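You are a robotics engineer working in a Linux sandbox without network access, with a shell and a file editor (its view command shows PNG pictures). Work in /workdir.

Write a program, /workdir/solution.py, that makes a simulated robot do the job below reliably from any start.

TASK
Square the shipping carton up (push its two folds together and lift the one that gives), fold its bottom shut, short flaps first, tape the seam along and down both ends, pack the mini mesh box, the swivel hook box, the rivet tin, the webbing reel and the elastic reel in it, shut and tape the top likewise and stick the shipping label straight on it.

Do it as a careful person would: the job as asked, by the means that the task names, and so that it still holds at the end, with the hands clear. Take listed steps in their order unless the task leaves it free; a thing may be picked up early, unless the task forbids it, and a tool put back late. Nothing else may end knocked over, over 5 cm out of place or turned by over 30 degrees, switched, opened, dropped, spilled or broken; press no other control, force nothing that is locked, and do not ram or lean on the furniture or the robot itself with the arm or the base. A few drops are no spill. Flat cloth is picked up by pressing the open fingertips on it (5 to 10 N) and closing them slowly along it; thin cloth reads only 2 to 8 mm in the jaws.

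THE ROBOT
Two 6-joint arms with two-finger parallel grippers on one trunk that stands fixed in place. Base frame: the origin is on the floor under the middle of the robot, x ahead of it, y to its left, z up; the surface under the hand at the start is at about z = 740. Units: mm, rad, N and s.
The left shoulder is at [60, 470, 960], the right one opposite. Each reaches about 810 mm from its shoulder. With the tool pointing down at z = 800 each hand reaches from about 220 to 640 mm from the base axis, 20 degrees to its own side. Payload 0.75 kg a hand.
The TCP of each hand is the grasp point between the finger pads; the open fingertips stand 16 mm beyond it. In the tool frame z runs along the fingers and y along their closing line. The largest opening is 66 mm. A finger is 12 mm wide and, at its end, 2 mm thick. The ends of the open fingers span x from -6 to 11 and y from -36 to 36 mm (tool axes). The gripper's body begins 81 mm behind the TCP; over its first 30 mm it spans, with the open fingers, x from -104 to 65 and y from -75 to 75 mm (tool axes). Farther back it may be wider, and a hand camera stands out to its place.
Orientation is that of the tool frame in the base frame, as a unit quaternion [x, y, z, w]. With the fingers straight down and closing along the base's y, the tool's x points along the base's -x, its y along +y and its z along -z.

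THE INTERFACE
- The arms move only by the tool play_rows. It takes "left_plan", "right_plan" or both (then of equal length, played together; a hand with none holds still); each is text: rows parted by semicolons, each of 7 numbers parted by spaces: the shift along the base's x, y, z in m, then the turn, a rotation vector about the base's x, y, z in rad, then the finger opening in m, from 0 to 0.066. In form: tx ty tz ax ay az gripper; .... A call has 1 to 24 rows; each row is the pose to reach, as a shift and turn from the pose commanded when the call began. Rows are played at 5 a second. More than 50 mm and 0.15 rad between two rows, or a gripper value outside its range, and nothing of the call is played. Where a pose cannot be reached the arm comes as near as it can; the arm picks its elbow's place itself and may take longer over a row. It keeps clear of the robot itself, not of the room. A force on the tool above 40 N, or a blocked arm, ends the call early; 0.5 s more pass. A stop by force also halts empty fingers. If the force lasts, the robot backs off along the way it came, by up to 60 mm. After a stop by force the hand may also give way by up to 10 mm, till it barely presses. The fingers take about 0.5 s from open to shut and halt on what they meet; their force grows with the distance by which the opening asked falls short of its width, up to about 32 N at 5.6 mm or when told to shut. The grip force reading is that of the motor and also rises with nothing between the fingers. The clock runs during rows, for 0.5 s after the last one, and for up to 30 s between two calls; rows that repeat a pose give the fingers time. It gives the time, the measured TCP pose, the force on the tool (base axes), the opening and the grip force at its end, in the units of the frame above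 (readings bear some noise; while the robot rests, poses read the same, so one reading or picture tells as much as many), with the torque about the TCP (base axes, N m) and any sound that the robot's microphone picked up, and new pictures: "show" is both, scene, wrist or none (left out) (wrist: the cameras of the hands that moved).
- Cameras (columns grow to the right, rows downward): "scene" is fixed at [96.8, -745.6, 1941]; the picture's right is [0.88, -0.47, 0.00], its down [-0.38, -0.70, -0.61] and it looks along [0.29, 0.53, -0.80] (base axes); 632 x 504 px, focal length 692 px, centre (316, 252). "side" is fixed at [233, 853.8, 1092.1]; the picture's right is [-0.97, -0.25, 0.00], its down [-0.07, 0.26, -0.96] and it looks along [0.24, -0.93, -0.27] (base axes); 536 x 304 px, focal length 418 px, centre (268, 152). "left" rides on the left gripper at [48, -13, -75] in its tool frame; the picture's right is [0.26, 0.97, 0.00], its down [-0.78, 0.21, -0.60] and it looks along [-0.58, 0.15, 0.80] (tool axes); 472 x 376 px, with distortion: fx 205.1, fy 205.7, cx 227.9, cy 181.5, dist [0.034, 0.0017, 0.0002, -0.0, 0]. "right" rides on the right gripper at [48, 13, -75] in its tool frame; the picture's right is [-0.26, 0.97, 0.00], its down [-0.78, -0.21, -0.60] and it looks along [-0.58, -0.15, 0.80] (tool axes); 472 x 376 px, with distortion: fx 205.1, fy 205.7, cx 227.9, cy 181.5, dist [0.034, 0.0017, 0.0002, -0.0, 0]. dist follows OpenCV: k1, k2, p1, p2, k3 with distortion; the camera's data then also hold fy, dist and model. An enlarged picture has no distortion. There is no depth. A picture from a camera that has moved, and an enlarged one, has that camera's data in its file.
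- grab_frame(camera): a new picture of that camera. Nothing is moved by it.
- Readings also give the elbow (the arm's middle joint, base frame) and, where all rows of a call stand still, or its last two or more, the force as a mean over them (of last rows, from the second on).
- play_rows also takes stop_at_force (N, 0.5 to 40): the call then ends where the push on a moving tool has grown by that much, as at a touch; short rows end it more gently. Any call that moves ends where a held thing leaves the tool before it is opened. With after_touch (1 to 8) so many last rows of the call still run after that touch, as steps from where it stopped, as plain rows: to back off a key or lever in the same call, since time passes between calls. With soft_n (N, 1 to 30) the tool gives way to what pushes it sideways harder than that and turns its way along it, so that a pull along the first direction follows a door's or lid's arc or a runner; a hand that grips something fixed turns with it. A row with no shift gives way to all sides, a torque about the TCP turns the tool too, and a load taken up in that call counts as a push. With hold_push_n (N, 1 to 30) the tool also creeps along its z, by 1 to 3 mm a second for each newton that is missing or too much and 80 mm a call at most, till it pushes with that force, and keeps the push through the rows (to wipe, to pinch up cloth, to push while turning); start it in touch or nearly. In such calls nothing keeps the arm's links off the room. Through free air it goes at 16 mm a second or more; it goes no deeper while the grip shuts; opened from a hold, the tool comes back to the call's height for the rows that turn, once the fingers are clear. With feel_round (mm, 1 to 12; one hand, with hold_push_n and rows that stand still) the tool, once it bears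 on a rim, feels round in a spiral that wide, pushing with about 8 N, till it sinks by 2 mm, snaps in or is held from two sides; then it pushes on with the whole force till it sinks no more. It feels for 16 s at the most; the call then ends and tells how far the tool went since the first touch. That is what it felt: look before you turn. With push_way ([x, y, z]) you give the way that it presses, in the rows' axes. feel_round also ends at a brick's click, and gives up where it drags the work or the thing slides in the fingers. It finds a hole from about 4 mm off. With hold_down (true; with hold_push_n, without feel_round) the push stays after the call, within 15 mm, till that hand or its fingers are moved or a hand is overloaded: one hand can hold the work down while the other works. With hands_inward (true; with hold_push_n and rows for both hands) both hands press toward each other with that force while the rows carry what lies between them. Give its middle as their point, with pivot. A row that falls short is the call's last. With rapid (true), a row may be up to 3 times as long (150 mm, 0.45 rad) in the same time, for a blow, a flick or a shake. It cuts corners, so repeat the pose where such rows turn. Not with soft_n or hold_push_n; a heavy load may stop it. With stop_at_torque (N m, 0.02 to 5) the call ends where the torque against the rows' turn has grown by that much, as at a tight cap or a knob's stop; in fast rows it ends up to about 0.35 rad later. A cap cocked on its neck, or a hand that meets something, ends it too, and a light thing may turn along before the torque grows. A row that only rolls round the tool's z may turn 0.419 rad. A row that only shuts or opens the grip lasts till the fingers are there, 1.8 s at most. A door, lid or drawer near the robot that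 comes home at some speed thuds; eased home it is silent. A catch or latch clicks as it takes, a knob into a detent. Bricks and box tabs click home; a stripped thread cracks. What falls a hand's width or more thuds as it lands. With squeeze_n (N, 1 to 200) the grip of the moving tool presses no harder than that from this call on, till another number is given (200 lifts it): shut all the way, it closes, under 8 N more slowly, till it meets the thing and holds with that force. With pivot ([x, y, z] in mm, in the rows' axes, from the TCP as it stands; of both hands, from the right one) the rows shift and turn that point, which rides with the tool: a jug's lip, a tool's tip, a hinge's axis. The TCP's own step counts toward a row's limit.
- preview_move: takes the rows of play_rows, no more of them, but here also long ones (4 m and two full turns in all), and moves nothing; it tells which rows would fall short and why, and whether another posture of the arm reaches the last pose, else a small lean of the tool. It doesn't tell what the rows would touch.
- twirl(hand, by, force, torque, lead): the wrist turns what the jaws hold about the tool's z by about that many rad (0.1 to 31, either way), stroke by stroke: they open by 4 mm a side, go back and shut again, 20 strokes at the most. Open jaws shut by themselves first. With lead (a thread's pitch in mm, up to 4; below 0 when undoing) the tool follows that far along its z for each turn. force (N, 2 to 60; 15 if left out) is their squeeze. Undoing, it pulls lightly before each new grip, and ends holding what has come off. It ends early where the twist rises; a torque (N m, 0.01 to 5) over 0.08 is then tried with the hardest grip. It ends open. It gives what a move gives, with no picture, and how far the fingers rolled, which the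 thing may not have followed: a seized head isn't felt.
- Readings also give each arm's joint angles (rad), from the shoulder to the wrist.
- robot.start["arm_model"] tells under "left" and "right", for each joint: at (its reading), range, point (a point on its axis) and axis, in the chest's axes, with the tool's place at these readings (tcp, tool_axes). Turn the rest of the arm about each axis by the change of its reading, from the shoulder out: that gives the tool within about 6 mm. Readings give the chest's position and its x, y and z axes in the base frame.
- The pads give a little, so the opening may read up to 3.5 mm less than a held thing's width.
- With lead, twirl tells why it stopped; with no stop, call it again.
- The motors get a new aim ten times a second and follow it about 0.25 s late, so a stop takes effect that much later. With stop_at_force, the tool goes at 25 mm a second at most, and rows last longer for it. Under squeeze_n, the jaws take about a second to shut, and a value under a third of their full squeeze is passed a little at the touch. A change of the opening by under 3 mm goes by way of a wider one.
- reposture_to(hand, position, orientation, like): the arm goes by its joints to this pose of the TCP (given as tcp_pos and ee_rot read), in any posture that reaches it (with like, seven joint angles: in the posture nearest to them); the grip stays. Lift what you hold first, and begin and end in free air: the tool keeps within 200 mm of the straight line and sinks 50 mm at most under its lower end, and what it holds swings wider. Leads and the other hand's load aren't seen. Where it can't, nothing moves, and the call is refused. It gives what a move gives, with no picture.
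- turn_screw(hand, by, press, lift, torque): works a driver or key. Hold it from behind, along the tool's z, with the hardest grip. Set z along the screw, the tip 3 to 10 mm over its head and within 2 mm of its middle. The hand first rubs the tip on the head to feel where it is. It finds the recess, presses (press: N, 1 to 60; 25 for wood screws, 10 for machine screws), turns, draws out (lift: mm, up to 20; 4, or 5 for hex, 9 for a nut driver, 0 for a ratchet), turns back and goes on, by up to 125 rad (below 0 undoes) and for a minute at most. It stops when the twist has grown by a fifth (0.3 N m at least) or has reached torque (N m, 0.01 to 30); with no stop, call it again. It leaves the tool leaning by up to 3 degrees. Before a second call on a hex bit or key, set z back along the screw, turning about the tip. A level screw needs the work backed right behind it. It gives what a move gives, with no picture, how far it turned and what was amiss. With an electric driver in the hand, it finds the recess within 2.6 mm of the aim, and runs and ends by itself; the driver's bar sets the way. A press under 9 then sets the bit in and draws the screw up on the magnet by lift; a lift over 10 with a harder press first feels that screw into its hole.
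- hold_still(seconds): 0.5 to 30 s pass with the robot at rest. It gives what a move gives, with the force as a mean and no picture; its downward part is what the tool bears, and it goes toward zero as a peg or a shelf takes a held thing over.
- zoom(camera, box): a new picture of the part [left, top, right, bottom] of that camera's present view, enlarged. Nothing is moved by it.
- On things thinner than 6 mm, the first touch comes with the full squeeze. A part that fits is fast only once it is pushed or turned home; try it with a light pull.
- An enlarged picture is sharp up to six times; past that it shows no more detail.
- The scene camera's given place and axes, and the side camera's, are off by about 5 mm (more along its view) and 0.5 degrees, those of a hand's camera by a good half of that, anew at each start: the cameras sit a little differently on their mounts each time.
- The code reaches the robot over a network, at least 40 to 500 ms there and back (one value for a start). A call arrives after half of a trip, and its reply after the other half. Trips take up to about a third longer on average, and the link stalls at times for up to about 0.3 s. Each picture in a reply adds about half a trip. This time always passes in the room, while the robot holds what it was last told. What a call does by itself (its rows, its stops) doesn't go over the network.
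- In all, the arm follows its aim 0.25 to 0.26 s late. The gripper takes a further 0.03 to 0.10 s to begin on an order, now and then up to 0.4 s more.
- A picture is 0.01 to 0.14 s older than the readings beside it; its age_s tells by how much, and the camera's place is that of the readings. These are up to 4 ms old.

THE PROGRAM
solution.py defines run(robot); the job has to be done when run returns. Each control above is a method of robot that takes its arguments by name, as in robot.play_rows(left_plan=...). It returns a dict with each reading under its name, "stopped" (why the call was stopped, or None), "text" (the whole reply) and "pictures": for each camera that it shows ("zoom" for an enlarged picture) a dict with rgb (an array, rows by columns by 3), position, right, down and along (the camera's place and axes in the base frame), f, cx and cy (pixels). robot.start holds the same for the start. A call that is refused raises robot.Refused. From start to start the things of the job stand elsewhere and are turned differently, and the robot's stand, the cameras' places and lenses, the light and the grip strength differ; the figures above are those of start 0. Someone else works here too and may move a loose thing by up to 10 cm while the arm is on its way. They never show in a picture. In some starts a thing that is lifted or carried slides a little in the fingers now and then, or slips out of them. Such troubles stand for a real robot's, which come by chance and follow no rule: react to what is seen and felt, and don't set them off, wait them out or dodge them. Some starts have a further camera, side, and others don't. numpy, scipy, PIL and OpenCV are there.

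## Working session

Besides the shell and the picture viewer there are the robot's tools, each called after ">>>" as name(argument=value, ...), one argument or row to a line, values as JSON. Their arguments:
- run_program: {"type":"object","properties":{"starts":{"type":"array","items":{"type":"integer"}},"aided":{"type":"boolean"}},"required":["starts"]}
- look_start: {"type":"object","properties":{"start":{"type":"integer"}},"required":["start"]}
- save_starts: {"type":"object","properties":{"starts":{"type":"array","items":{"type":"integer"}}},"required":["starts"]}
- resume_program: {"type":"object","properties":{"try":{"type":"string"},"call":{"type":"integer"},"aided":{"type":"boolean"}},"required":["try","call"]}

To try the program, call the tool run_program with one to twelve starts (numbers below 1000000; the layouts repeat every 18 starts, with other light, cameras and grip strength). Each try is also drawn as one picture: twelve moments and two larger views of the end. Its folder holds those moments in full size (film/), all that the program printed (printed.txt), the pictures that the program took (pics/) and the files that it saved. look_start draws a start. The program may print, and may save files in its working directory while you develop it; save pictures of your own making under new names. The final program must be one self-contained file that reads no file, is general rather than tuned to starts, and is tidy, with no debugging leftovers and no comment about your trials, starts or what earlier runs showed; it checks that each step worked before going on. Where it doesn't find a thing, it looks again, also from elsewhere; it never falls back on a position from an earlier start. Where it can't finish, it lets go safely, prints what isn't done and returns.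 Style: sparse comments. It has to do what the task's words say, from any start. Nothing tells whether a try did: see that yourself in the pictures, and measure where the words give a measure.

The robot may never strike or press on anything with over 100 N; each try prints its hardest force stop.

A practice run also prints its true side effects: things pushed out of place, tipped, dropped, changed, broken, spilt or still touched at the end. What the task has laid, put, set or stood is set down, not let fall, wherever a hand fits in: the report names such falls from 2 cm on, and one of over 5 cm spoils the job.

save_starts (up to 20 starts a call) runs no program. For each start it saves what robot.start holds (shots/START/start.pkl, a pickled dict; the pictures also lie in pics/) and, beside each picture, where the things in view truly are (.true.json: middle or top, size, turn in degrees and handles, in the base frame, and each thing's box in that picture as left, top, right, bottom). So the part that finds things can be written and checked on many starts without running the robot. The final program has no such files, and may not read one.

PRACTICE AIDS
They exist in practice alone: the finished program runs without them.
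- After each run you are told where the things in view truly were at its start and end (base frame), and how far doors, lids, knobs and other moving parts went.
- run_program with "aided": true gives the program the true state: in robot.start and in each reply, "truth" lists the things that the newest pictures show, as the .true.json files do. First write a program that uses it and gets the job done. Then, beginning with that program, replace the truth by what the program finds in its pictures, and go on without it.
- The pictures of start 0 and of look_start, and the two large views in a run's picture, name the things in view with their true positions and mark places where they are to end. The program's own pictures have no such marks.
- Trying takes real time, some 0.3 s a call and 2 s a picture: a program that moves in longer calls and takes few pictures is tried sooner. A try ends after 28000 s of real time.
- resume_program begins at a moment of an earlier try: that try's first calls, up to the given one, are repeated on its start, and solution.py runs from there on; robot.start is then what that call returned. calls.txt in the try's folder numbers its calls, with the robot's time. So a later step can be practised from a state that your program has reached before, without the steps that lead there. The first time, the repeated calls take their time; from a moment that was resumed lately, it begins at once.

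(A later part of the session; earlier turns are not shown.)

```bash
cd /workdir && cat src/a_geom.py src/b_motion.py
```

```text
"""Squares a flat carton, tapes its bottom, packs it, tapes its top and labels it."""
import contextlib
import itertools

import cv2
import numpy as np
from scipy.optimize import least_squares
from scipy.spatial import cKDTree
from scipy.spatial.transform import Rotation

TABLE = 740.
X, Y, Z = np.eye(3)
TIP = np.array([3., 0, 16])
rad, deg = np.radians, np.degrees
norm, inv = np.linalg.norm, np.linalg.inv


class Failed(Exception):
    pass


class Slipped(Failed):
    pass


# ---------------------------------------------------------------- geometry

def unit(v):
    return np.asarray(v, float) / norm(v)


def rot(v):
    return Rotation.from_rotvec(v).as_matrix()


def rotvec(R):
    return Rotation.from_matrix(R[:3, :3]).as_rotvec()


def Rx(a):
    c, s = np.cos(a), np.sin(a)
    return np.array([[1, 0, 0], [0, c, -s], [0, s, c]])


def Ry(a):
    c, s = np.cos(a), np.sin(a)
    return np.array([[c, 0, s], [0, 1, 0], [-s, 0, c]])


def Rz(a):
    c, s = np.cos(a), np.sin(a)
    return np.array([[c, -s, 0], [s, c, 0], [0, 0, 1]])


def wrap(a, period=2 * np.pi):
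    return (a + period / 2) % period - period / 2


def pose(p=(0, 0, 0), R=np.eye(3)):
    T = np.eye(4)
    T[:3, :3], T[:3, 3] = R, p
    return T


def flat(x, y, yaw, z=TABLE):
    return pose([x, y, z], Rz(yaw))


def heading(T):
    return np.arctan2(T[1, 0], T[0, 0])


def apply(T, P):
    return np.asarray(P, float) @ T[:3, :3].T + T[:3, 3]


def frame(z, y):
    z = unit(z)
    x = unit(np.cross(y, z))
    return np.column_stack([x, np.cross(z, x), z])


def lean(tilt, azimuth):
    """The downward direction, tilted toward an azimuth (degrees)."""
    return Rz(rad(azimuth)) @ Ry(-rad(tilt)) @ -Z


def camera_pose(picture):
    return pose(picture['position'], np.column_stack([picture[k] for k in ('right', 'down', 'along')]))


def tips(p, R):
    """Tool pose with the point between the fingertips at p."""
    return pose(np.asarray(p, float) - R @ TIP, R)


def touch(p, normal, along, closing):
    """Tool pose whose shut fingertips touch a surface at p."""
    R, normal = frame(along, closing), unit(normal)
    return tips(p + normal * (np.abs(normal @ R) @ [5, 2, 0]), R)


def shift(T, d):
    return pose(T[:3, 3] + d, T[:3, :3])


def up(T, z):
    return shift(T, Z * z)


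def back(T, d):
    return shift(T, -d * T[:3, 2])


def apart(A, B):
    return norm(B[:3, 3] - A[:3, 3]), norm(rotvec(B[:3, :3] @ A[:3, :3].T))


def close(A, B, distance, angle):
    return np.all(np.array(apart(A, B)) < [distance, angle])


def blend(A, B, t):
    return pose(A[:3, 3] + t * (B[:3, 3] - A[:3, 3]), rot(t * rotvec(B[:3, :3] @ A[:3, :3].T)) @ A[:3, :3])


def lattice(low, high, gap=30):
    axes = [np.linspace(a, b, 2 + int((b - a) / gap)) for a, b in zip(low, high)]
    return np.stack(np.meshgrid(*axes), -1).reshape(-1, 3)


# ---------------------------------------------------------------- kinematics

SIDE, OTHER = {'left': 1, 'right': -1}, {'left': 'right', 'right': 'left'}
LIMITS = np.array([[-3.05, 3.05], [-1.815, 1.22], [0.035, 3.107], [-3.05, 3.05], [-1.83, 2.2], [-3.05, 3.05]])
UPPER, FORE, HAND, CRANK = 305.9, 300., 200., 0.1974


def shoulder(h):
    return np.array([60, 470 * SIDE[h], 960.])


def links(h, q):
    """Elbow, wrist and tool pose at the joint angles q."""
    s = -SIDE[h]
    A = Rz(s * q[0])
    elbow = shoulder(h) + A @ Ry(q[1] + CRANK)[:, 2] * UPPER
    B = A @ Ry(q[1] + q[2])
    wrist = elbow + B[:, 2] * FORE
    R = B @ Rz(s * q[3]) @ Ry(q[4]) @ Rz(s * q[5])
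    return elbow, wrist, pose(wrist + R[:, 2] * HAND, R)


def fk(h, q):
    return links(h, q)[2]


def ik(h, T, near=(0, 0, 0, 0, 1, 0)):
    s = -SIDE[h]
    d = T[:3, 3] - T[:3, 2] * HAND - shoulder(h)
    n = norm(d)
    if not 60 < n < UPPER + FORE - 1:
        return None
    turn, lean = np.arctan2(d[1], d[0]), np.arctan2(np.hypot(d[0], d[1]), d[2])
    a = lean - np.arccos((UPPER ** 2 + n * n - FORE ** 2) / (2 * UPPER * n))
    f = lean + np.arccos((FORE ** 2 + n * n - UPPER ** 2) / (2 * FORE * n))
    M = (Rz(turn) @ Ry(f)).T @ T[:3, :3]
    both = [np.array([s * turn, a - CRANK, f - a + CRANK, s * np.arctan2(k * M[1, 2], k * M[0, 2]),
                      k * np.arccos(np.clip(M[2, 2], -1, 1)), s * np.arctan2(k * M[2, 1], -k * M[2, 0])]) for k in (1, -1)]
    return min(both, key=lambda q: np.abs(q - near)[3:5].sum())


def stretch(h, T):
    return norm(back(T, HAND)[:3, 3] - shoulder(h))


def drawn_in(h, T, reach=590):
    """The pose, brought a little nearer where the arm would be all but straight."""
    arm = back(T, HAND)[:3, 3] - shoulder(h)
    return shift(T, -unit(arm) * np.clip(norm(arm) - reach, 0, 30))


def ease(h, q):
    """How far a posture is from the joint limits, full stretch and a straight wrist (rad)."""
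    if q is None:
        return -1.
    return min((q - LIMITS[:, 0]).min(), (LIMITS[:, 1] - q).min(), q[2] - CRANK - .2, abs(q[4]) - .15)


def trace(h, q, poses):
    """The last posture and the least ease on the straight way through these poses."""
    worst, last = 9., fk(h, q)
    for T in poses:
        d, a = apart(last, T)
        n = int(max(d / 30, a / .12)) + 1
        for i in range(n):
            nxt = ik(h, blend(last, T, (i + 1) / n), q)
            if nxt is None or np.abs(nxt - q).max() > 1:
                return q, -1.
            q, worst = nxt, min(worst, ease(h, nxt))
        last = T
    return q, worst


def postures(h, poses):
    """Both wrist postures to begin this path in, each with the least ease along the path."""
    q = ik(h, poses[0])
    if q is None:
        return []
    return [(p, trace(h, p, poses)[1]) for p in (q, np.r_[q[:3], wrap(q[3] + np.pi), -q[4], wrap(q[5] + np.pi)])]


def comfort(h, poses):
    return max([e for q, e in postures(h, poses)], default=-1.)


def easiest(h, paths):
    """The first of these paths that the arm follows with ease, or else the least awkward one."""
    return max(paths, key=lambda path: min(comfort(h, path), .25) - max(0, max(stretch(h, T) for T in path) - 565) / 100)


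def jacobian(h, q):
    """Shift (mm) and turn of the TCP for each joint's turn."""
    T = fk(h, q)
    moved = [fk(h, q + 1e-5 * e) for e in np.eye(6)]
    return np.array([np.r_[M[:3, 3] - T[:3, 3], rotvec(M @ inv(T))] for M in moved]).T / 1e-5


# ---------------------------------------------------------------- motion

FINGER = np.array([(x, y, 16 - d) for d, *xs, t in ((0, -2, 8, 3), (25, -10, 14, 12), (50, -19, 21, 22), (70, -26, 27, 26))
                   for x in xs for y in (d / 14, t)], float)
PALM_PARTS = [lattice([-20, -76, -97], [20, 76, -71]), lattice([-35, -25, -200], [35, 25, -110]),
              lattice([-110, -26, -139], [-60, 26, -99]), lattice([46, -23, -87], [66, 23, -67])]
PALM = np.vstack(PALM_PARTS)
ROOM = dict(table=(pose([600, 0, 0]), [900, 1500, TABLE]), platform=(pose([-330, 0, 0]), [500, 900, 833]),
            leaflet=(pose([900, 0, 0]), [230, 300, 860]), leaflet_top=(pose([950, 0, 0]), [220, 300, 1020]))


def open_fingers(opening):
    return [(FINGER + Y * opening / 2) * [1, s, 1] for s in (1, -1)]


def clearance(P, box):
    T, half = box
    return (np.abs((P - T[:3, 3]) @ T[:3, :3]) - half).max(1).min()


def friction(h, q):
    """How far each joint trails its command (rad)."""
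    reach = norm((links(h, q)[1] - shoulder(h))[:2])
    return np.array([2.2, 1 + .029 * reach, 7, 3.5, 3.2, 2.4]) / 1000


def gravity(h, q):
    """How far each joint's load by the arm's weight is from a usual one (N m)."""
    elbow, wrist, T = links(h, q)
    out, hand = Rz(-SIDE[h] * q[0]) @ X, apply(T, [-12, 0, -110])
    swing = np.cross(hand - wrist, -9 * Z)
    fore = (9 * hand + 3.5 * wrist - 12.5 * elbow) @ out
    pitch = T[:3, :3] @ Rz(SIDE[h] * q[5]) @ Y
    return np.array([0, fore + 21 * (elbow - shoulder(h)) @ out - 7000, fore - 3500,
                     -SIDE[h] * swing @ unit(wrist - elbow), swing @ pitch, 0]) / 1000


def give(h, q, force, at):
    """How far each joint yields while this point of the tool frame exerts the force (rad)."""
    if not np.any(force):
        return np.zeros(6)
    wrench = np.r_[force, np.cross(fk(h, q)[:3, :3] @ at, force)]
    return jacobian(h, q).T @ wrench / np.array([70, 250, 220, 55, 60, 10]) / 1000


def raised(h, q, z):
    """The posture with the tool this much higher, and drawn in where it would not reach."""
    T = up(fk(h, q), z)
    arm = back(T, HAND)[:3, 3] - shoulder(h)
    p = ik(h, shift(T, -unit(arm * [1, 1, 0]) * 1.2 * max(norm(arm) - 565, 0)), q)
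    return p if ease(h, p) > 0 and np.abs(p - q).max() < 1.2 else None


def joined(stops):
    """Postures in small steps through these; the wrist passes its straight position with the forearm unrolled."""
    way = [stops[0]]
    for q in stops[1:]:
        p, legs = way[-1], [q]
        if p[4] * q[4] < 0:
            legs = [p + t * (q - p) for t in (.4, .6)] + legs
            for leg, side in zip(legs, (p, q)):
                leg[3:] = 0, .35 * np.sign(side[4]), np.clip(leg[3] + leg[5], -3, 3)
            legs[1][5] = legs[0][5]
        for leg in legs:
            d = leg - way[-1]
            way += list(np.linspace(way[-1], leg, 2 + int(max(np.abs(d).max() / .13, np.abs(d[:3]).max() / .06)))[1:])
    return np.array(way)


class Arms:
    """Moves the hands by absolute poses and makes up for the joints' friction."""

    def __init__(self, robot):
        self.robot, self.last = robot, robot.start
        self.mount = {h: inv(fk(h, self.reading(h))) @ camera_pose(robot.start['pictures'][h]) for h in SIDE}
        self.grip = {h: min(66., self.width(h)) for h in SIDE}
        self.load, self.held, self.cmd, self.goal, self.drag, self.force = {}, {}, {}, {}, {}, {}
        self.holding = {}
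        self.obstacles = dict(ROOM)
        for h in SIDE:
            self.carry(h)
        self.rest()

    def carry(self, h, weight=0., middle=(0, 0, 0), nose=(0, 0, 16), shape=np.zeros((0, 3))):
        """Notes what the hand holds: its weight, its middle, the point that it presses with and its shape (tool frame)."""
        self.load[h], self.held[h] = (weight, middle, nose), shape

    def watch(self, h, name):
        """From now till the fingers are opened, moves raise Slipped where the thing leaves them."""
        self.holding[h] = name, self.width(h)

    def check_grips(self):
        stop = self.last['stopped'] or ''
        for h, (name, width) in list(self.holding.items()):
            if self.grip[h]:
                del self.holding[h]
            elif self.width(h) < width / 2 - 1 or 'held thing' in stop and h + ' hand' in stop:
                del self.holding[h]
                self.carry(h)
                self.rest([h])
                raise Slipped('the %s has slipped out of the hand' % name)

    def sag(self, h, q, force=0):
        weight, middle, nose = self.load[h]
        return give(h, q, weight * Z, middle) + give(h, q, force, nose)

    def rest(self, hands=SIDE):
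        for h in hands:
            self.cmd[h], self.goal[h] = fk(h, self.reading(h)), self.tcp(h)
            self.drag[h], self.force[h] = np.zeros(6), np.zeros(3)

    def error(self, h, q):
        """How far the joints truly stand from their readings."""
        return np.zeros(6)

    def reading(self, h):
        return np.delete(self.last[h + '_joint angles'], 2)

    def q(self, h):
        return self.reading(h) + self.error(h, self.reading(h))

    def tcp(self, h):
        return fk(h, self.q(h))

    def width(self, h):
        return self.last[h + '_grip_width']

    def play(self, rows, grips, piece=24, **options):
        fine, last, pace = [], self.cmd, 3 if options.get('rapid') else 1
        for row in rows:
            n = 1 + int(max(max(d / 48, a / .145) for d, a in (apart(last[h], T) for h, T in row.items())) / pace)
            fine += [{h: blend(last[h], T, (i + 1) / n) for h, T in row.items()} for i in range(n)]
            last = row
        for part in np.array_split(fine, (len(fine) - 1) // piece + 1):
            plans = {h + '_plan': ';'.join(' '.join('%.5f' % v for v in np.r_[
                (row[h][:3, 3] - self.cmd[h][:3, 3]) / 1000, rotvec(row[h] @ inv(self.cmd[h])), grips[h] / 1000])
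                for row in part) for h in grips}
            self.last = self.robot.play_rows(**plans, **options)
            self.grip.update(grips)
            self.cmd = {**self.cmd, **part[-1]}
            if self.last['stopped']:
                self.rest()
            self.check_grips()
            if self.last['stopped']:
                return False
        return True

    def move(self, left=None, right=None, gl=None, gr=None, fl=None, fr=None, step=40., turn=.13, hold=0, press=(),
             **options):
        """Goes through the poses given for each hand, with opening gl, gr and exerting the force fl, fr.
        The hands named in press are meant to end short of their poses."""
        paths, grips, forces = {}, {}, {}
        for h, T, g, f in (('left', left, gl, fl), ('right', right, gr, fr)):
            if T is not None or g is not None or f is not None:
                paths[h] = T if isinstance(T, list) else [self.goal[h] if T is None else T]
                grips[h] = self.grip[h] if g is None else g
                forces[h] = f if isinstance(f, list) else [self.force[h] if f is None else f * np.ones(3)]
        before = {h: self.reading(h) for h in paths}
        last = {h: (self.goal[h], self.force[h]) for h in paths}
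        q = {h: ik(h, self.goal[h], before[h]) for h in paths}
        q = {h: before[h] if q[h] is None else q[h] for h in paths}
        drag, rows = dict(self.drag), []
        for k in range(max(map(len, [*paths.values(), *forces.values()]))):
            nxt = {h: (paths[h][min(k, len(paths[h]) - 1)], forces[h][min(k, len(forces[h]) - 1)]) for h in paths}
            n = 1 + int(max(max(*np.divide(apart(last[h][0], nxt[h][0]), [step, turn]), norm(nxt[h][1] - last[h][1]) / 3)
                            for h in paths) - 1e-3)
            for t in np.arange(1, n + 1) / n:
                row = {}
                for h in paths:
                    new = ik(h, drawn_in(h, blend(last[h][0], nxt[h][0], t)), q[h])
                    if new is None or np.abs(new - q[h]).max() > 2 or np.abs(new - np.clip(new, *LIMITS.T)).max() > .05:
                        raise Failed('the %s hand cannot reach %s' % (h, nxt[h][0][:3, 3].round()))
                    drag[h] = np.clip(drag[h] + (new - q[h]) / .002, -1, 1)
                    load = self.sag(h, new, last[h][1] + t * (nxt[h][1] - last[h][1]))
                    q[h], row[h] = new, fk(h, new - self.error(h, new) + drag[h] * friction(h, new) + load)
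                rows.append(row)
            last = nxt
        if not self.play(rows + rows[-1:] * hold, grips, **options):
            return False
        self.drag = drag
        for h in paths:
            self.goal[h], self.force[h] = last[h]
            if h not in press and ('hold_push_n' in options or not self.force[h].any()):
                self.anchor(h, before[h])
        return True

    def go(self, h, path=None, grip=None, force=None, **options):
        return self.move(**{h: path, 'g' + h[0]: grip, 'f' + h[0]: force}, **options)

    def anchor(self, h, before):
        """Takes the commanded pose anew from the readings, as relative moves drift."""
        q = self.reading(h)
        band, sag, aim = friction(h, q), self.sag(h, q, self.force[h]), ik(h, self.cmd[h], q)
        drag = self.drag[h] if aim is None else np.clip((aim - sag - q) / band, -1, 1)
        slid = (np.abs(self.drag[h]) == 1) & (np.abs(q - before) > .004)
        self.drag[h] = np.where(slid, self.drag[h], drag)
        self.cmd[h], self.goal[h] = fk(h, q + self.drag[h] * band + sag), self.tcp(h)

    def settle(self, left=None, right=None, tol=1.8, tries=3, **options):
        for _ in range(tries):
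            off = {h: T for h, T in (('left', left), ('right', right))
                   if T is not None and not close(T, self.tcp(h), tol, .02)}
            if not off or not self.move(**off, **options):
                break

    def body(self, h, q):
        """Points on the hand, what it holds and the forearm."""
        elbow, wrist, T = links(h, q)
        arm = np.linspace(elbow, wrist, 8)[:, None] + 28 * np.vstack([np.eye(3), -np.eye(3)])
        return np.vstack([apply(T, np.vstack([PALM, *open_fingers(self.grip[h]), self.held[h]])), *arm])

    def room(self, h, q, other):
        P = self.body(h, q)
        return min(other.query(P, distance_upper_bound=60)[0].min() - 12, *(clearance(P, box) for box in self.obstacles.values()))

    def route(self, h, ends):
        """The shortest way to one of these postures that keeps clear of everything."""
        q0, other = self.q(h), cKDTree(self.body(OTHER[h], self.q(OTHER[h])))
        ways = []
        for q1 in ends:
            lifts = [[[]] + [[p] for p in (raised(h, q, z) for z in (50, 110, 190)) if p is not None] for q in (q0, q1)]
            vias = [[]] + [[np.r_[arm, (q0[3:] + q1[3:]) / 2]] for arm in ([.2, 0, 1.5], [.7, 0, 1.4], [.2, -.5, 2.1])]
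            ways += [joined([q0, *a, *via, *b, q1]) for a in lifts[0] for b in lifts[1] for via in vias]
        best, most = None, -np.inf
        for way in sorted(ways, key=lambda w: np.abs(np.diff(w, axis=0) * [3, 3, 3, 1, 1, .5]).sum()):
            rooms = [min(self.room(h, q, other), 25) for q in way[[0, -1]]]
            least = 0.
            for i in np.argsort(np.arange(len(way)) % 4, kind='stable'):
                need = min(25, rooms[0] + 6 * max(i - 1, 0), rooms[1] + 6 * max(len(way) - 2 - i, 0))
                least = min(least, self.room(h, way[i], other) - need)
                if least <= most:
                    break
            if least > most:
                best, most = way, least
            if most > -3:
                break
        if most < -20:
            raise Failed('the %s hand finds no free way' % h)
        return best

    def swing(self, h, T, then=(), grip=None):
        """Goes through free air to a pose, in a posture from which the poses in then can be followed."""
        if grip is not None and grip != self.grip[h]:
            self.go(h, grip=grip)
        options = postures(h, [T, *then])
        best = max([e for q, e in options], default=-1)
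        if best < 0:
            raise Failed('the %s hand cannot reach %s' % (h, T[:3, 3].round()))
        for _ in range(3):
            way = self.route(h, [q for q, e in options if e >= min(best, .1)])
            if self.follow(h, way[1:]):
                return
        raise Failed('the %s hand is held up on its way' % h)

    def follow(self, h, way):
        """Goes through these postures; where the wrist is almost straight, by its joints."""
        for straight, part in itertools.groupby(way, lambda q: abs(q[4]) < .36):
            part = list(part)
            if not straight:
                self.move(**{h: [fk(h, q) for q in part]}, step=48, turn=.14)
            elif not all(self.reposture(h, q) for q in part[::-8][::-1]):
                self.move(**{h: [fk(h, q) for q in part[::-3][::-1]]}, step=140, turn=.42, rapid=True)
            if self.last['stopped'] or np.abs(self.q(h) - part[-1]).max() > .3:
                self.rest([h])
                return False
        return True

    def reposture(self, h, q):
        q = q - self.error(h, q)
        try:
            self.last = self.robot.reposture_to(hand=h, position=fk(h, q)[:3, 3].tolist(), like=np.insert(q, 2, 0).tolist(),
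                                                orientation=Rotation.from_matrix(fk(h, q)[:3, :3]).as_quat().tolist())
        except self.robot.Refused:
            return False
        self.rest([h])
        return True

    def viewpoint(self, h, target, azimuth, elevation, distance, twist=0):
        """A free pose from which the hand's camera looks at the target about as asked (degrees)."""
        aim = self.mount[h][:3, :3] @ unit([0, -.3, 1])
        level = inv(frame(aim, Y))
        radial = deg(np.arctan2(*(target - shoulder(h))[1::-1]))
        other = cKDTree(self.body(OTHER[h], self.q(OTHER[h])))
        changes = itertools.product((0, .25, .5, .75, 1), (0, -10, 10, -20, 20, -30), (1, 1.15, .87, 1.3), (1, .5, 0))
        for k, e, d, t in sorted(changes, key=lambda c: 60 * c[0] + abs(c[1]) + 80 * abs(c[2] - 1) + 30 * (1 - c[3])):
            a = azimuth + k * wrap(radial - azimuth, 360)
            ray = lean(90 - elevation - e, a)
            R = rot(ray * rad(twist * t)) @ frame(ray, Rz(rad(a)) @ Y) @ level
            T = pose(target - ray * distance * d - R @ self.mount[h][:3, 3], R)
            for q, room in postures(h, [T]):
                if room > .15 and abs(q[3]) < 2 and stretch(h, T) < 570 and self.room(h, q, other) > 25:
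                    return T
        raise Failed('the %s hand finds no place to look from' % h)
```

```bash
cd /workdir && cat src/c_shapes.py src/d_sight.py
```

```text
# ---------------------------------------------------------------- what the things look like

COLOURS = dict(white=((.1, 9), (-.1, .12), (-.1, .15)), blue=((-9, 9), (-9, -.1), (-9, -.2)),
               orange=((-9, 9), (.25, 9), (.05, 9)), dark=((-9, -.5), (-.2, .15), (-.2, .15)),
               grey=((-1, .2), (-.15, .06), (-.15, .06)), card=((-.5, .5), (.18, .35), (.23, .4)),
               steel=((-1, 9), (-.15, .1), (-.15, .12)))
FAINT = 99


def cut(a, b, n):
    p = a + np.arange(n + 1)[:, None] / n * (b - a)
    return np.stack([p[:-1], p[1:]], 1)


def line(*points, gap=15):
    """The way through these points, cut into short edges."""
    return np.vstack([cut(a, b, 1 + int(norm(b - a) / gap)) for a, b in itertools.pairwise(np.array(points, float))])


def oblong(length, width, z, gap=15, trim=2):
    x, y = length / 2, width / 2
    return np.vstack([line([trim - x, s * y, z], [x - trim, s * y, z], gap=gap) for s in (1, -1)] +
                     [line([s * x, trim - y, z], [s * x, y - trim, z], gap=gap) for s in (1, -1)])


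def circle(r, z, x=0, y=0, n=16, arc=(0, 360)):
    a = rad(np.linspace(*arc, n + 1))
    return line(*np.c_[x + r * 1.013 * np.cos(a), y + r * 1.013 * np.sin(a), z + 0 * a], gap=99)


class Shape:
    """Edges, panels that hide them, spots of a known colour, and how far the edges may be off (mm)."""

    def __init__(self, edges, spots={}, panels=(), slack=.6):
        self.edges, self.panels = np.vstack(edges), panels
        self.slack = np.concatenate([s + np.zeros(len(e)) for e, s in zip(edges, slack if isinstance(slack, list) else
                                                                          itertools.repeat(slack))])
        self.spots = {colour: np.reshape(P, (-1, 3)) for colour, P in spots.items()}

    def moved(self, T):
        return Shape([apply(T, self.edges)], {colour: apply(T, P) for colour, P in self.spots.items()},
                     [(apply(T, p), T[:3, :3] @ a, T[:3, :3] @ b) for p, a, b in self.panels], self.slack)


def steady(shape):
    return lambda: shape


def merged(shapes):
    spots = {}
    for shape in shapes:
        for colour, P in shape.spots.items():
            spots.setdefault(colour, []).extend(P)
    return Shape([shape.edges for shape in shapes], spots, slack=[shape.slack for shape in shapes])


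def carton(shear, left, near, right, far, below):
    """The carton on end, from the middle between its upper short creases. The flaps' angles count inward."""
    side = np.array([np.sin(shear), np.cos(shear), 0])
    corners = [a * 120 * X + b * 85 * side for a, b in ((-1, 1), (-1, -1), (1, -1), (1, 1), (-1, 1))]
    edges, slack, panels = [], [], []
    for i, upper in enumerate((left, near, right, far)):
        along = unit(corners[i + 1] - corners[i])
        out, half = np.cross(along, Z), 46 + 4 * (i % 2)
        a, b = corners[i] + 2 * out - 46 * Z, corners[i + 1] + 2 * out - 46 * Z
        panels.append((a - half * Z, b - a, 2 * half * Z))
        edges.append(cut(a + out - 3 * along - 44 * Z, a + out - 3 * along + 44 * Z, 4))
        slack.append(2)
        for s, angle in ((1, upper), (-1, below)):
            p, q = a + s * half * Z + 2 * along, b + s * half * Z - 2 * along
            flap = 85 * (s * np.cos(angle) * Z - np.sin(angle) * out)
            panels.append((p, q - p, flap))
            edges += [cut(p + flap, q + flap, 8), cut(p, p + flap, 3), cut(q, q + flap, 3), cut(p, q, 8)]
            covered = s > 0 and i % 2 == 0 and min(near, far) > 1.2
            slack += [FAINT if covered else 2] * 3 + [2 if abs(angle) > .4 else FAINT]
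    return Shape(edges, panels=panels, slack=slack)


def tube(angle):
    """The carton lying on a long wall, from that wall's middle."""
    return carton(np.pi / 2 - angle, 0, 0, 0, 0, 0).moved(
        pose([85 * np.cos(angle), -46, 4 + 85 * np.sin(angle)], Rx(np.pi / 2)))


def flat_carton(angle=0):
    """The carton as it comes, or sprung open a little."""
    def risen(P):
        return P + np.clip((P[..., :1] + 120) / 170, 0, 1) * 170 * (Ry(-angle) @ X - X)

    edges = [line([-121, -128, 7], [-121, 128, 7], gap=25), line([291, -130, 12], [291, 130, 12], gap=25)]
    for s in (1, -1):
        edges += [line([-115, s * 132, 8], [42, s * 132, 14], gap=25), line([55, s * 136, 14], [285, s * 136, 14], gap=25)]
        edges += [line([u, s * 52, 14], [u, s * 128, 14], gap=20) for u in (46, 50.5)]
    return Shape([risen(e) for e in edges], dict(card=risen(lattice([-105, -120, 12], [275, 120, 12], 100)[::2])), slack=1.5)


def gun_front():
    """The tape gun as it shows from ahead, from the place where it is held."""
    edges = [line([x, y, -z], [x, y, z], gap=6) for x, y, z in ((12.3, -2, 21), (-152, 29, 21), (-170, 36, 12))]
    for z in (24.5, -24.5):
        edges += [circle(53.8, z, -106.8, 58.5, 9, (200, 350)), line([-11, -6, z], [-40, 48, z]), line([-11, -9, z], [9, -9, z])]
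    middle = np.vstack([circle(53.8, 0, -106.8, 58.5, 4, (222, 330))[:, 0], [[-20, 11, 0], [2, -12, 0], [7, -10, 0]]])
    return Shape(edges, dict(orange=np.vstack([middle + 17 * Z, middle - 17 * Z]), blue=[[-176, 24, 8], [-176, 24, -8]]),
                 slack=[1, 3, 3, .6, .6, .6, 1.5, 1.5, 1.5]).moved(inv(HANDLE))


def gun_from(top):
    """The tape gun with this side on top, from its roller."""
    def roll(r, z, n, arc=(0, 360)):
        return circle(r, z, -106.8, 58.5, n, arc)

    if top[2]:
        z = top[2]
        edges = [line([-285, y, 16 * z], [-175, y, 16 * z], gap=25) for y in (24, 43)]
        blue = [[-107, 82, 25 * z]] + [[x, 33, 17 * z] for x in (-200, -240, -280)]
        if z > 0:
            return Shape([roll(53.8, 25, 20), roll(37, 25, 16), circle(12.3, 25, n=8), *edges], slack=[.6, .6, 1, 3, 3],
                         spots=dict(blue=blue + [[-107, 35, 25]], orange=roll(46, 25, 8)[:, 0], dark=[0, 0, 25]))
        plate = [(x, y, -29) for x, y in ((12, 2), (-67, 73), (-174, 73), (-174, 18), (-65, 8), (5, -10))]
        return Shape([line(*plate), roll(53.8, -25, 8, (25, 155)), roll(37, -25, 4, (35, 145)), *edges], slack=[2, 2, 2, 3, 3],
                     spots=dict(blue=blue, orange=roll(46, -25, 4, (35, 170))[:, 0], steel=[[-150, 45, -29], [-60, 35, -29]]))
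    middle, y = deg(np.arctan2(top[1], top[0])), 33.5 + 11 * np.sign(top[1])
    edges = [e for z in (1, -1) for e in (roll(53.8, 25 * z, 8, (middle - 70, middle + 70)),
                                          line([-290, y, 15 * z], [-180, y, 15 * z], gap=20))]
    return Shape(edges + [line([12, 0, -22], [12, 0, 22])], slack=2, spots=dict(
        blue=[[x, y, 0] for x in (-195, -225, -255, -285)], orange=roll(53.8, 0, 5, (middle - 50, middle + 75))[:, 0]))


HANDLE = pose([-205, 35, 0])
# the gun's pose in each way that it can lie, from the point on the table under its roll
LIES = {name: pose(height * Z, R) @ pose([106.8, -58.5, 0]) for name, height, R in (
    ('hub up', 29, np.eye(3)), ('plate up', 29, Rx(np.pi)),
    ('roll down', 54, Ry(rad(-20.7)) @ Rx(-np.pi / 2)), ('nose down', 54, Ry(rad(48.6)) @ Rx(-np.pi / 2)),
    ('roll up', 57.6, Ry(rad(-6.7)) @ Rx(np.pi / 2)))}
KIT = {'mini mesh box': (0, 90), 'swivel hook box': (-45, 5), 'rivet tin': (57, 5), 'webbing reel': (-50, -82),
       'elastic reel': (50, -82)}
SHAPES = {
    'flat carton': flat_carton, 'tube': tube, 'carton': carton, 'held gun': steady(gun_front()),
    'mini mesh box': steady(Shape([oblong(150, 52, 36)], dict(blue=oblong(140, 44, 36, 40).mean(1)))),
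    'swivel hook box': steady(Shape([oblong(75, 48, 26)], dict(white=oblong(63, 38, 26, 25).mean(1)))),
    'rivet tin': steady(Shape([circle(26, 24)], dict(orange=circle(16, 24, n=6)[:, 0]))),
    'webbing reel': steady(Shape([circle(28, 30)], dict(white=circle(21, 30, n=8)[:, 0]))),
    'elastic reel': steady(Shape([circle(26, 42)], dict(white=circle(19, 42, n=8)[:, 0]))),
    'tray': steady(Shape([oblong(220, 270, 12, 30, 15)], dict(grey=oblong(200, 250, 4, 80).mean(1)), slack=2)),
    'fingers': steady(Shape([line(*np.multiply(ends, [1, s, 1]), gap=6) for s in (1, -1) for ends in (
        ([-.4, 33.2, 16], [7.4, 33.2, 16]), ([-2, 33.3, 14], [-11.3, 35.6, -16]), ([8.9, 36.4, 14], [15.5, 47.3, -16]))], slack=.1)),
    'label': steady(Shape([oblong(114, 76, 0)], dict(white=oblong(106, 68, 0, 30).mean(1)), slack=1)),
    'gun': steady(gun_from(Z)),
    **{lie: steady(gun_from(G[2, :3].round(3)).moved(G)) for lie, G in LIES.items()},
}
SHAPES['kit'] = steady(merged([SHAPES['tray']()] + [SHAPES[n]().moved(pose([*p, 4])) for n, p in KIT.items()]))
SHAPES['held label'] = steady(SHAPES['label']().moved(pose(43 * X)))
SWEEPS = {'held label': [(5, rad(np.arange(-30, 31, 1.5))), (1, np.arange(-16, 17, 1.5)), (0, np.arange(-16, 17, 1.5)),
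                         (5, rad(np.arange(-30, 31)))],
          'tube': [(6, rad(np.arange(30, 130, 2)))],
          'held gun': [(4, rad(np.arange(-20, 20, .5))), (0, np.arange(-20, 23, 2)), (2, np.arange(-8, 9)),
                       (4, rad(np.arange(-20, 20, .5)))]}


# ---------------------------------------------------------------- sight

def sample(image, uv):
    points = uv.reshape(-1, 2).astype(np.float32)
    padded = np.pad(points, ((0, 512 - len(points) % 512), (0, 0))).reshape(-1, 512, 2)
    return cv2.remap(image, padded, None, cv2.INTER_LINEAR).reshape(-1, *image.shape[2:])[:len(points)].reshape(
        *uv.shape[:-1], *image.shape[2:])


def blur(image, sigma):
    return cv2.GaussianBlur(image, (0, 0), sigma)


def nudge(v):
    return pose(v[:3], rot(v[3:6]))


class View:
    """A picture with its edges and colours, and the part of it that the arms leave free."""

    def __init__(self, camera, picture, q=None):
        self.camera, self.q, self.pose, self.rgb = camera, q, camera_pose(picture), picture['rgb']
        self.f = np.array([picture['f'], picture.get('fy', picture['f'])])
        self.centre = np.array([picture['cx'], picture['cy']]) - .5
        self.bend = picture.get('dist', [0, 0])[:2]
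        self.free = np.ones(self.rgb.shape[:2], np.uint8)
        mixed = blur(self.rgb.astype(np.float32), .7) @ np.float32([[.3, 1, 0], [.5, -1, 1], [.2, 0, -1]])
        light = np.percentile(mixed[..., 0], 75)
        self.tones = np.dstack([np.log((mixed[..., 0] + 4) / light), mixed[..., 1:] / (mixed[..., :1] + 10)])
        scale = np.float32([1, 2, 2]) / (blur(mixed[..., 0], 12)[..., None] + .5 * light)
        self.gx, self.gy = [cv2.Sobel(mixed, -1, *d, scale=1 / 8) * scale for d in ((1, 0), (0, 1))]
        self.maps = {}

    def project(self, C, P):
        d = (P - C[:3, 3]) @ C[:3, :3]
        x = d[..., :2] / np.maximum(d[..., 2:], 1)
        r = np.minimum((x * x).sum(-1, keepdims=True), 4)
        return np.clip(x * (1 + r * (self.bend[0] + r * self.bend[1])) * self.f + self.centre, -5e3, 5e3)

    def cover(self, C, P, pad):
        P = P[(P - C[:3, 3]) @ C[:3, 2] > 5]
        if len(P):
            hull = cv2.convexHull(self.project(C, P).astype(np.int32))
            width = 2 * pad * self.f[0] / max(np.median((P - C[:3, 3]) @ C[:3, 2]), 30)
            cv2.fillConvexPoly(self.free, hull, 0)
            cv2.polylines(self.free, [hull], True, 0, int(min(width, 200)) + 3)

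    def look_up(self, maps, uv, layer=0):
        high = np.array(self.free.shape[::-1]) - 1
        u, v = np.moveaxis(np.clip(uv + .5, 0, high).astype(np.int32), -1, 0)
        return maps[layer, v, u]

    def masked(self, image):
        return np.pad((image * self.free)[1:-1, 1:-1], 1)

    def edge_maps(self, reach):
        """For eight directions, how much each pixel speaks for an edge within this many pixels."""
        if not self.maps.get(0):
            across = [norm(self.gx * np.float32(np.cos(a)) + self.gy * np.float32(np.sin(a)), axis=2)
                      for a in np.arange(8) * np.pi / 8]
            pure = [np.maximum(across[i] - .8 * across[i - 4], 0) for i in range(8)]
            self.maps[0] = [s * s / (s * s + .03 ** 2) * self.free for s in pure]
        if reach not in self.maps:
            disc = cv2.getStructuringElement(cv2.MORPH_ELLIPSE, (2 * reach - 1,) * 2)
            near = [blur(cv2.dilate(s, disc), .4 + .4 * reach) for s in self.maps[0]]
            self.maps[reach] = np.array([self.masked(s - .2 - .5 * blur(s, 12)) for s in near])
        return self.maps[reach]

    def colour_map(self, colour):
        if colour not in self.maps:
            low, high = np.float32(COLOURS[colour]).T
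            miss = np.maximum(np.maximum(low - self.tones, self.tones - high), 0) / np.float32([.15, .05, .05])
            self.maps[colour] = self.masked(blur(np.exp(-.5 * (miss * miss).sum(2)), 1) - .5)[None]
        return self.maps[colour]

    def visible(self, C, shape):
        """Which of the shape's edges none of its own panels hides."""
        rays = shape.edges.mean(1) - C[:3, 3]
        clear = (rays @ C[:3, 2] > 30) & (shape.slack < FAINT)
        for corner, a, b in shape.panels:
            u, v, w = (rays @ inv(np.array([a, b, np.cross(a, b)]))).T
            u0, v0, w0 = (C[:3, 3] - corner) @ inv(np.array([a, b, np.cross(a, b)]))
            t = -w0 / np.where(w == 0, 1e-12, w)
            inside = np.maximum(np.abs(u0 + t * u - .5), np.abs(v0 + t * v - .5)) < .5
            clear &= ~(inside & (t > 0) & ((1 - t) * norm(rays, axis=1) > 8))
        return clear

    def measure(self, C, edges, reach):
        """For each edge, the nearest line in the picture within reach (pixels): its normal, a point and its strength."""
        ends = self.project(C, edges)
        along = ends[:, 1] - ends[:, 0]
        length = norm(along, axis=1) + 1e-6
        normal = along[:, ::-1] * [-1, 1] / length[:, None]
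        offsets = np.arange(-reach - 2, reach + 2.01, .5)
        uv = (ends[:, 0, None, None] + np.linspace(.1, .9, 7)[:, None, None] * along[:, None, None]
              + offsets[:, None] * normal[:, None, None])
        n = normal[:, None, None, None].astype(np.float32)
        profile = norm((sample(self.gx, uv) * n[..., 0] + sample(self.gy, uv) * n[..., 1]).mean(1), axis=2)
        peak = np.pad((profile[:, 1:-1] >= profile[:, 2:]) & (profile[:, 1:-1] >= profile[:, :-2]), ((0, 0), (1, 1)))
        worth = peak * profile / (profile + .08) * np.exp(-.5 * (offsets / reach) ** 2)
        best = worth.argmax(1)
        strength = (profile * peak)[np.arange(len(best)), best]
        mass = np.maximum(profile - .65 * strength[:, None], 0) * (np.abs(offsets - offsets[best, None]) < 1.6) + 1e-9
        points = ends.mean(1) + (mass @ offsets / mass.sum(1))[:, None] * normal
        free = self.look_up(self.masked(1)[None], ends).all(1) & (length > 1.5)
        return normal, points, strength, free


class Belief:
    """A Gaussian over named blocks of numbers."""

    def __init__(self):
        self.x, self.P, self.at = np.zeros(0), np.zeros((0, 0)), {}

    def __getitem__(self, name):
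        return self.x[self.at[name]]

    def put(self, name, mean, spread):
        if len(self.at.get(name, ())) != len(spread):
            self.at[name] = len(self.x) + np.arange(len(spread))
            self.x, self.P = np.pad(self.x, (0, len(spread))), np.pad(self.P, (0, len(spread)))
        i = self.at[name]
        self.x[i], self.P[i], self.P[:, i] = mean, 0, 0
        self.P[i, i] = np.square(spread) + 1e-8


class Eyes(Arms):
    """Finds things by their edges, and with them the errors of the joints' readings and of the cameras' mounts."""

    def __init__(self, robot):
        self.belief, self.base = Belief(), {}
        self.fixed = [c for c in ('scene', 'side') if c in robot.start['pictures']]
        for h in SIDE:
            self.belief.put(h + ' joints', 0, rad([.7, .7, .8, 1.8, 1.8, 1.8, 0, .12, .15, .5, .5, 0]))
            self.belief.put(h, 0, [2, 2, 3.5, *rad([.2] * 3)])
        for camera in self.fixed:
            self.belief.put(camera, 0, [4, 4, 7, *rad([.4] * 3)])
        super().__init__(robot)

    def error(self, h, q):
        offset, softness = self.belief[h + ' joints'].reshape(2, 6)
        return offset + softness * gravity(h, q)

    def expect(self, name, T, spread, extra=()):
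        """Begins a thing anew, about this pose; spread: its shifts, its turns and its further numbers."""
        self.base[name] = T
        self.belief.put(name, np.r_[np.zeros(6), extra], np.r_[spread[:3], rad(spread[3:])])

    def place(self, name, v=None):
        return self.base[name] @ nudge(self.belief[name] if v is None else v)

    def shape(self, name, v=None):
        v = self.belief[name] if v is None else v
        return SHAPES[name](*v[6:]).moved(self.place(name, v))

    def eye(self, view, jitter=np.zeros(6)):
        C = view.pose @ nudge(self.belief[view.camera] + jitter)
        if view.q is None:
            return C
        return fk(view.camera, view.q + self.error(view.camera, view.q)) @ inv(fk(view.camera, view.q)) @ C

    def view(self, camera, picture=None):
        if picture is None:
            picture = self.robot.grab_frame(camera=camera)['pictures'][camera]
        view = View(camera, picture, self.reading(camera) if camera in SIDE else None)
        C = self.eye(view)
        for h in SIDE:
            elbow, wrist, T = links(h, self.q(h))
            for finger in open_fingers(self.width(h)):
                view.cover(C, apply(T, finger), 3 if h == camera else 8)
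            if h != camera:
                for part in PALM_PARTS:
                    view.cover(C, apply(T, part), 10)
                for a, b in itertools.pairwise([shoulder(h) - 100 * Z, shoulder(h), elbow, wrist]):
                    view.cover(C, np.linspace(a, b, 9), 50)
        return view

    def rate(self, name, views, v, moves, step):
        """How well the thing fits the views after each of these moves on the table (x, y, turn)."""
        shape, middle = self.shape(name, v), self.place(name, v)[:3, 3]
        turns = Rotation.from_rotvec(moves[:, 2:] * Z).as_matrix().astype(np.float32)
        total = np.zeros(len(moves))
        for view in views:
            C = self.eye(view)
            edges, count = shape.edges[view.visible(C, shape)][::1 + (step > 8)], len(shape.edges) / (1 + (step > 8))
            reach = int(np.clip(.6 * step * view.f[0] / norm(middle - C[:3, 3]) + .5, 1, 8))
            for i in np.array_split(np.arange(len(moves)), len(moves) // 4000 + 1):
                def seen(P):
                    return view.project(C, (P - middle) @ turns[i].transpose(0, 2, 1) + middle + moves[i, None] * [1, 1, 0])
                a, b = seen(edges[:, 0]), seen(edges[:, 1])
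                layer = np.round(np.arctan2(b[..., 0] - a[..., 0], a[..., 1] - b[..., 1]) * 8 / np.pi).astype(int) % 8
                total[i] += view.look_up(view.edge_maps(reach), (a + b) / 2, layer).sum(1) / count
                for colour, P in shape.spots.items():
                    total[i] += view.look_up(view.colour_map(colour), seen(P)).mean(1) / len(shape.spots)
        return total

    def search(self, name, views, span, turn, bias=lambda places: 0):
        """The thing's numbers where it fits best, within span (mm) and turn (degrees) of where it is expected."""
        v, place = self.belief[name], self.place(name)
        radius = norm(self.shape(name).edges[..., :2] - place[:2, 3], axis=2).mean()
        step = np.clip((span * span * max(rad(turn) * radius, 20)) ** (1 / 3) / 14, 3, 14)
        ranges = np.array([span, span, rad(turn)])
        cell = np.array([1, 1, 1 / radius]) * (ranges > 0)
        moves = np.array(list(itertools.product(*[np.linspace(-r, r, 1 + 2 * int(r / (step * c + 1e-9) + .7))
                                                  for r, c in zip(ranges, cell)])))
        while True:
            worth = self.rate(name, views, v, moves, step) + bias(place[:2, 3] + moves[:, :2])
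            moves = moves[np.argsort(-worth)[:int(12 * step)]]
            if step < 2.5:
                break
            step /= 2
            moves = np.unique((moves[:, None] + lattice([-1] * 3, [1] * 3, 2) * cell * step).reshape(-1, 3).round(4), axis=0)
        T = inv(self.base[name]) @ pose(place[:3, 3] + moves[0] * [1, 1, 0], Rz(moves[0, 2]) @ place[:3, :3])
        return np.r_[T[:3, 3], rotvec(T), v[6:]]

    def scan(self, name, views, v, index, values):
        """The thing's numbers with the value for one of them that fits best."""
        trials = [np.where(np.arange(len(v)) == index, value, v) for value in values]
        return max(trials, key=lambda w: self.rate(name, views, w, np.zeros((1, 3)), 4)[0]
                   - .02 * len(views) * min(abs(w - v)[index], .6) * (index > 6))

    def slopes(self, blocks, function):
        """The indices of these blocks' numbers and the function's slope along each."""
        index, x, now = np.concatenate([self.belief.at[b] for b in blocks]), self.belief.x, function()
        index, slopes = index[self.belief.P[index, index] > 2e-8], []
        for i in index:
            x[i] += 1e-5
            slopes.append((function() - now) / 1e-5)
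            x[i] -= 1e-5
        return index, np.array(slopes).reshape(-1, *now.shape)

    def fit(self, names, views, starts={}, reaches=(5, 3.5, 2.5, 1.5, 1.5)):
        """Corrects the belief by the things' edges; gives for each thing the share of them that was found."""
        belief = self.belief
        prior, firm = belief.x.copy(), inv(belief.P)
        for reach in reaches:
            shapes = {name: self.shape(name) for name in names}
            bends = {name: self.slopes([name], lambda: self.shape(name).edges.mean(1)) for name in names}
            rows = []
            for k, view in enumerate(views):
                C = self.eye(view, belief[k])
                index, sways = self.slopes([k, view.camera] + [view.camera + ' joints'] * (view.q is not None),
                                           lambda: self.eye(view, belief[k]) @ inv(C))
                for name, shape in shapes.items():
                    guess = self.shape(name, starts[view, name]) if (view, name) in starts else shape
                    normal, points, strength, use = view.measure(C, guess.edges, reach)
                    use &= view.visible(C, guess)
                    P = shape.edges.mean(1)
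                    at = view.project(C, P)
                    slope = np.stack([((view.project(C, P + e) - at) * normal).sum(1) for e in np.eye(3)], 1)
                    J = np.zeros((len(P), len(prior)))
                    J[:, index] = -np.einsum('kij,nj,ni->nk', sways[:, :3], np.c_[P, np.ones(len(P))], slope)
                    J[:, bends[name][0]] = np.einsum('kni,ni->nk', bends[name][1], slope)
                    noise = np.hypot(.5, shape.slack * norm(slope, axis=1))
                    table = np.c_[((points - at) * normal).sum(1), noise, strength, np.full(len(P), names.index(name)), J]
                    rows.append(table[use])
            rows, starts = np.vstack(rows), {}
            (miss, noise, strength, owner), J = rows[:, :4].T, rows[:, 4:]
            trust = weight = strength ** 2 / (strength ** 2 + .025 ** 2) / (2 * noise) ** 2
            for _ in range(5):
                H = firm + J.T @ (J * weight[:, None])
                change = np.linalg.solve(H, J.T @ (weight * miss) + firm @ (prior - belief.x))
                left = np.abs(miss - J @ change)
                weight = trust / (1 + (left / np.maximum(noise, reach / 3)) ** 2)
            belief.x += change
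        belief.P = inv(H)
        good = (left < 1.5 * noise) & (strength > .015)
        return {name: good[owner == i].sum() / ((owner == i).sum() + 2) for i, name in enumerate(names)}

    def attempt(self, names, views, least=.5, **options):
        """A fit that counts only where enough of the edges were found."""
        self.loosen(views)
        before = self.belief.x.copy(), self.belief.P.copy()
        shares = self.fit(names, views, **options)
        change = self.belief.x - before[0]
        if np.median(list(shares.values())) >= least and change @ np.linalg.solve(before[1], change) < 70:
            return shares
        self.belief.x, self.belief.P = before

    def loosen(self, views):
        for k, view in enumerate(views):
            self.belief.put(k, 0, np.array([.7, .7, .7, *rad([.15] * 3)]) * (view.q is not None))

    def sight_fingers(self, h, picture):
        """Takes the camera's seat on the hand from where the open fingers show."""
        view = View(h, picture)
        view.pose = self.mount[h]
        self.expect('fingers', np.eye(4), [0] * 6)
        return self.attempt(['fingers'], [view], .78, starts={(view, 'fingers'): self.search('fingers', [view], 9, 0)},
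                            reaches=(8, 6, 4, 3, 2, 1.5, 1.5))

    def locate(self, name, views, span, turn, least=.5):
        """Searches the thing in each view by itself and fits it."""
        return self.attempt([name], views, least, starts={(v, name): self.search(name, [v], span, turn) for v in views})
```

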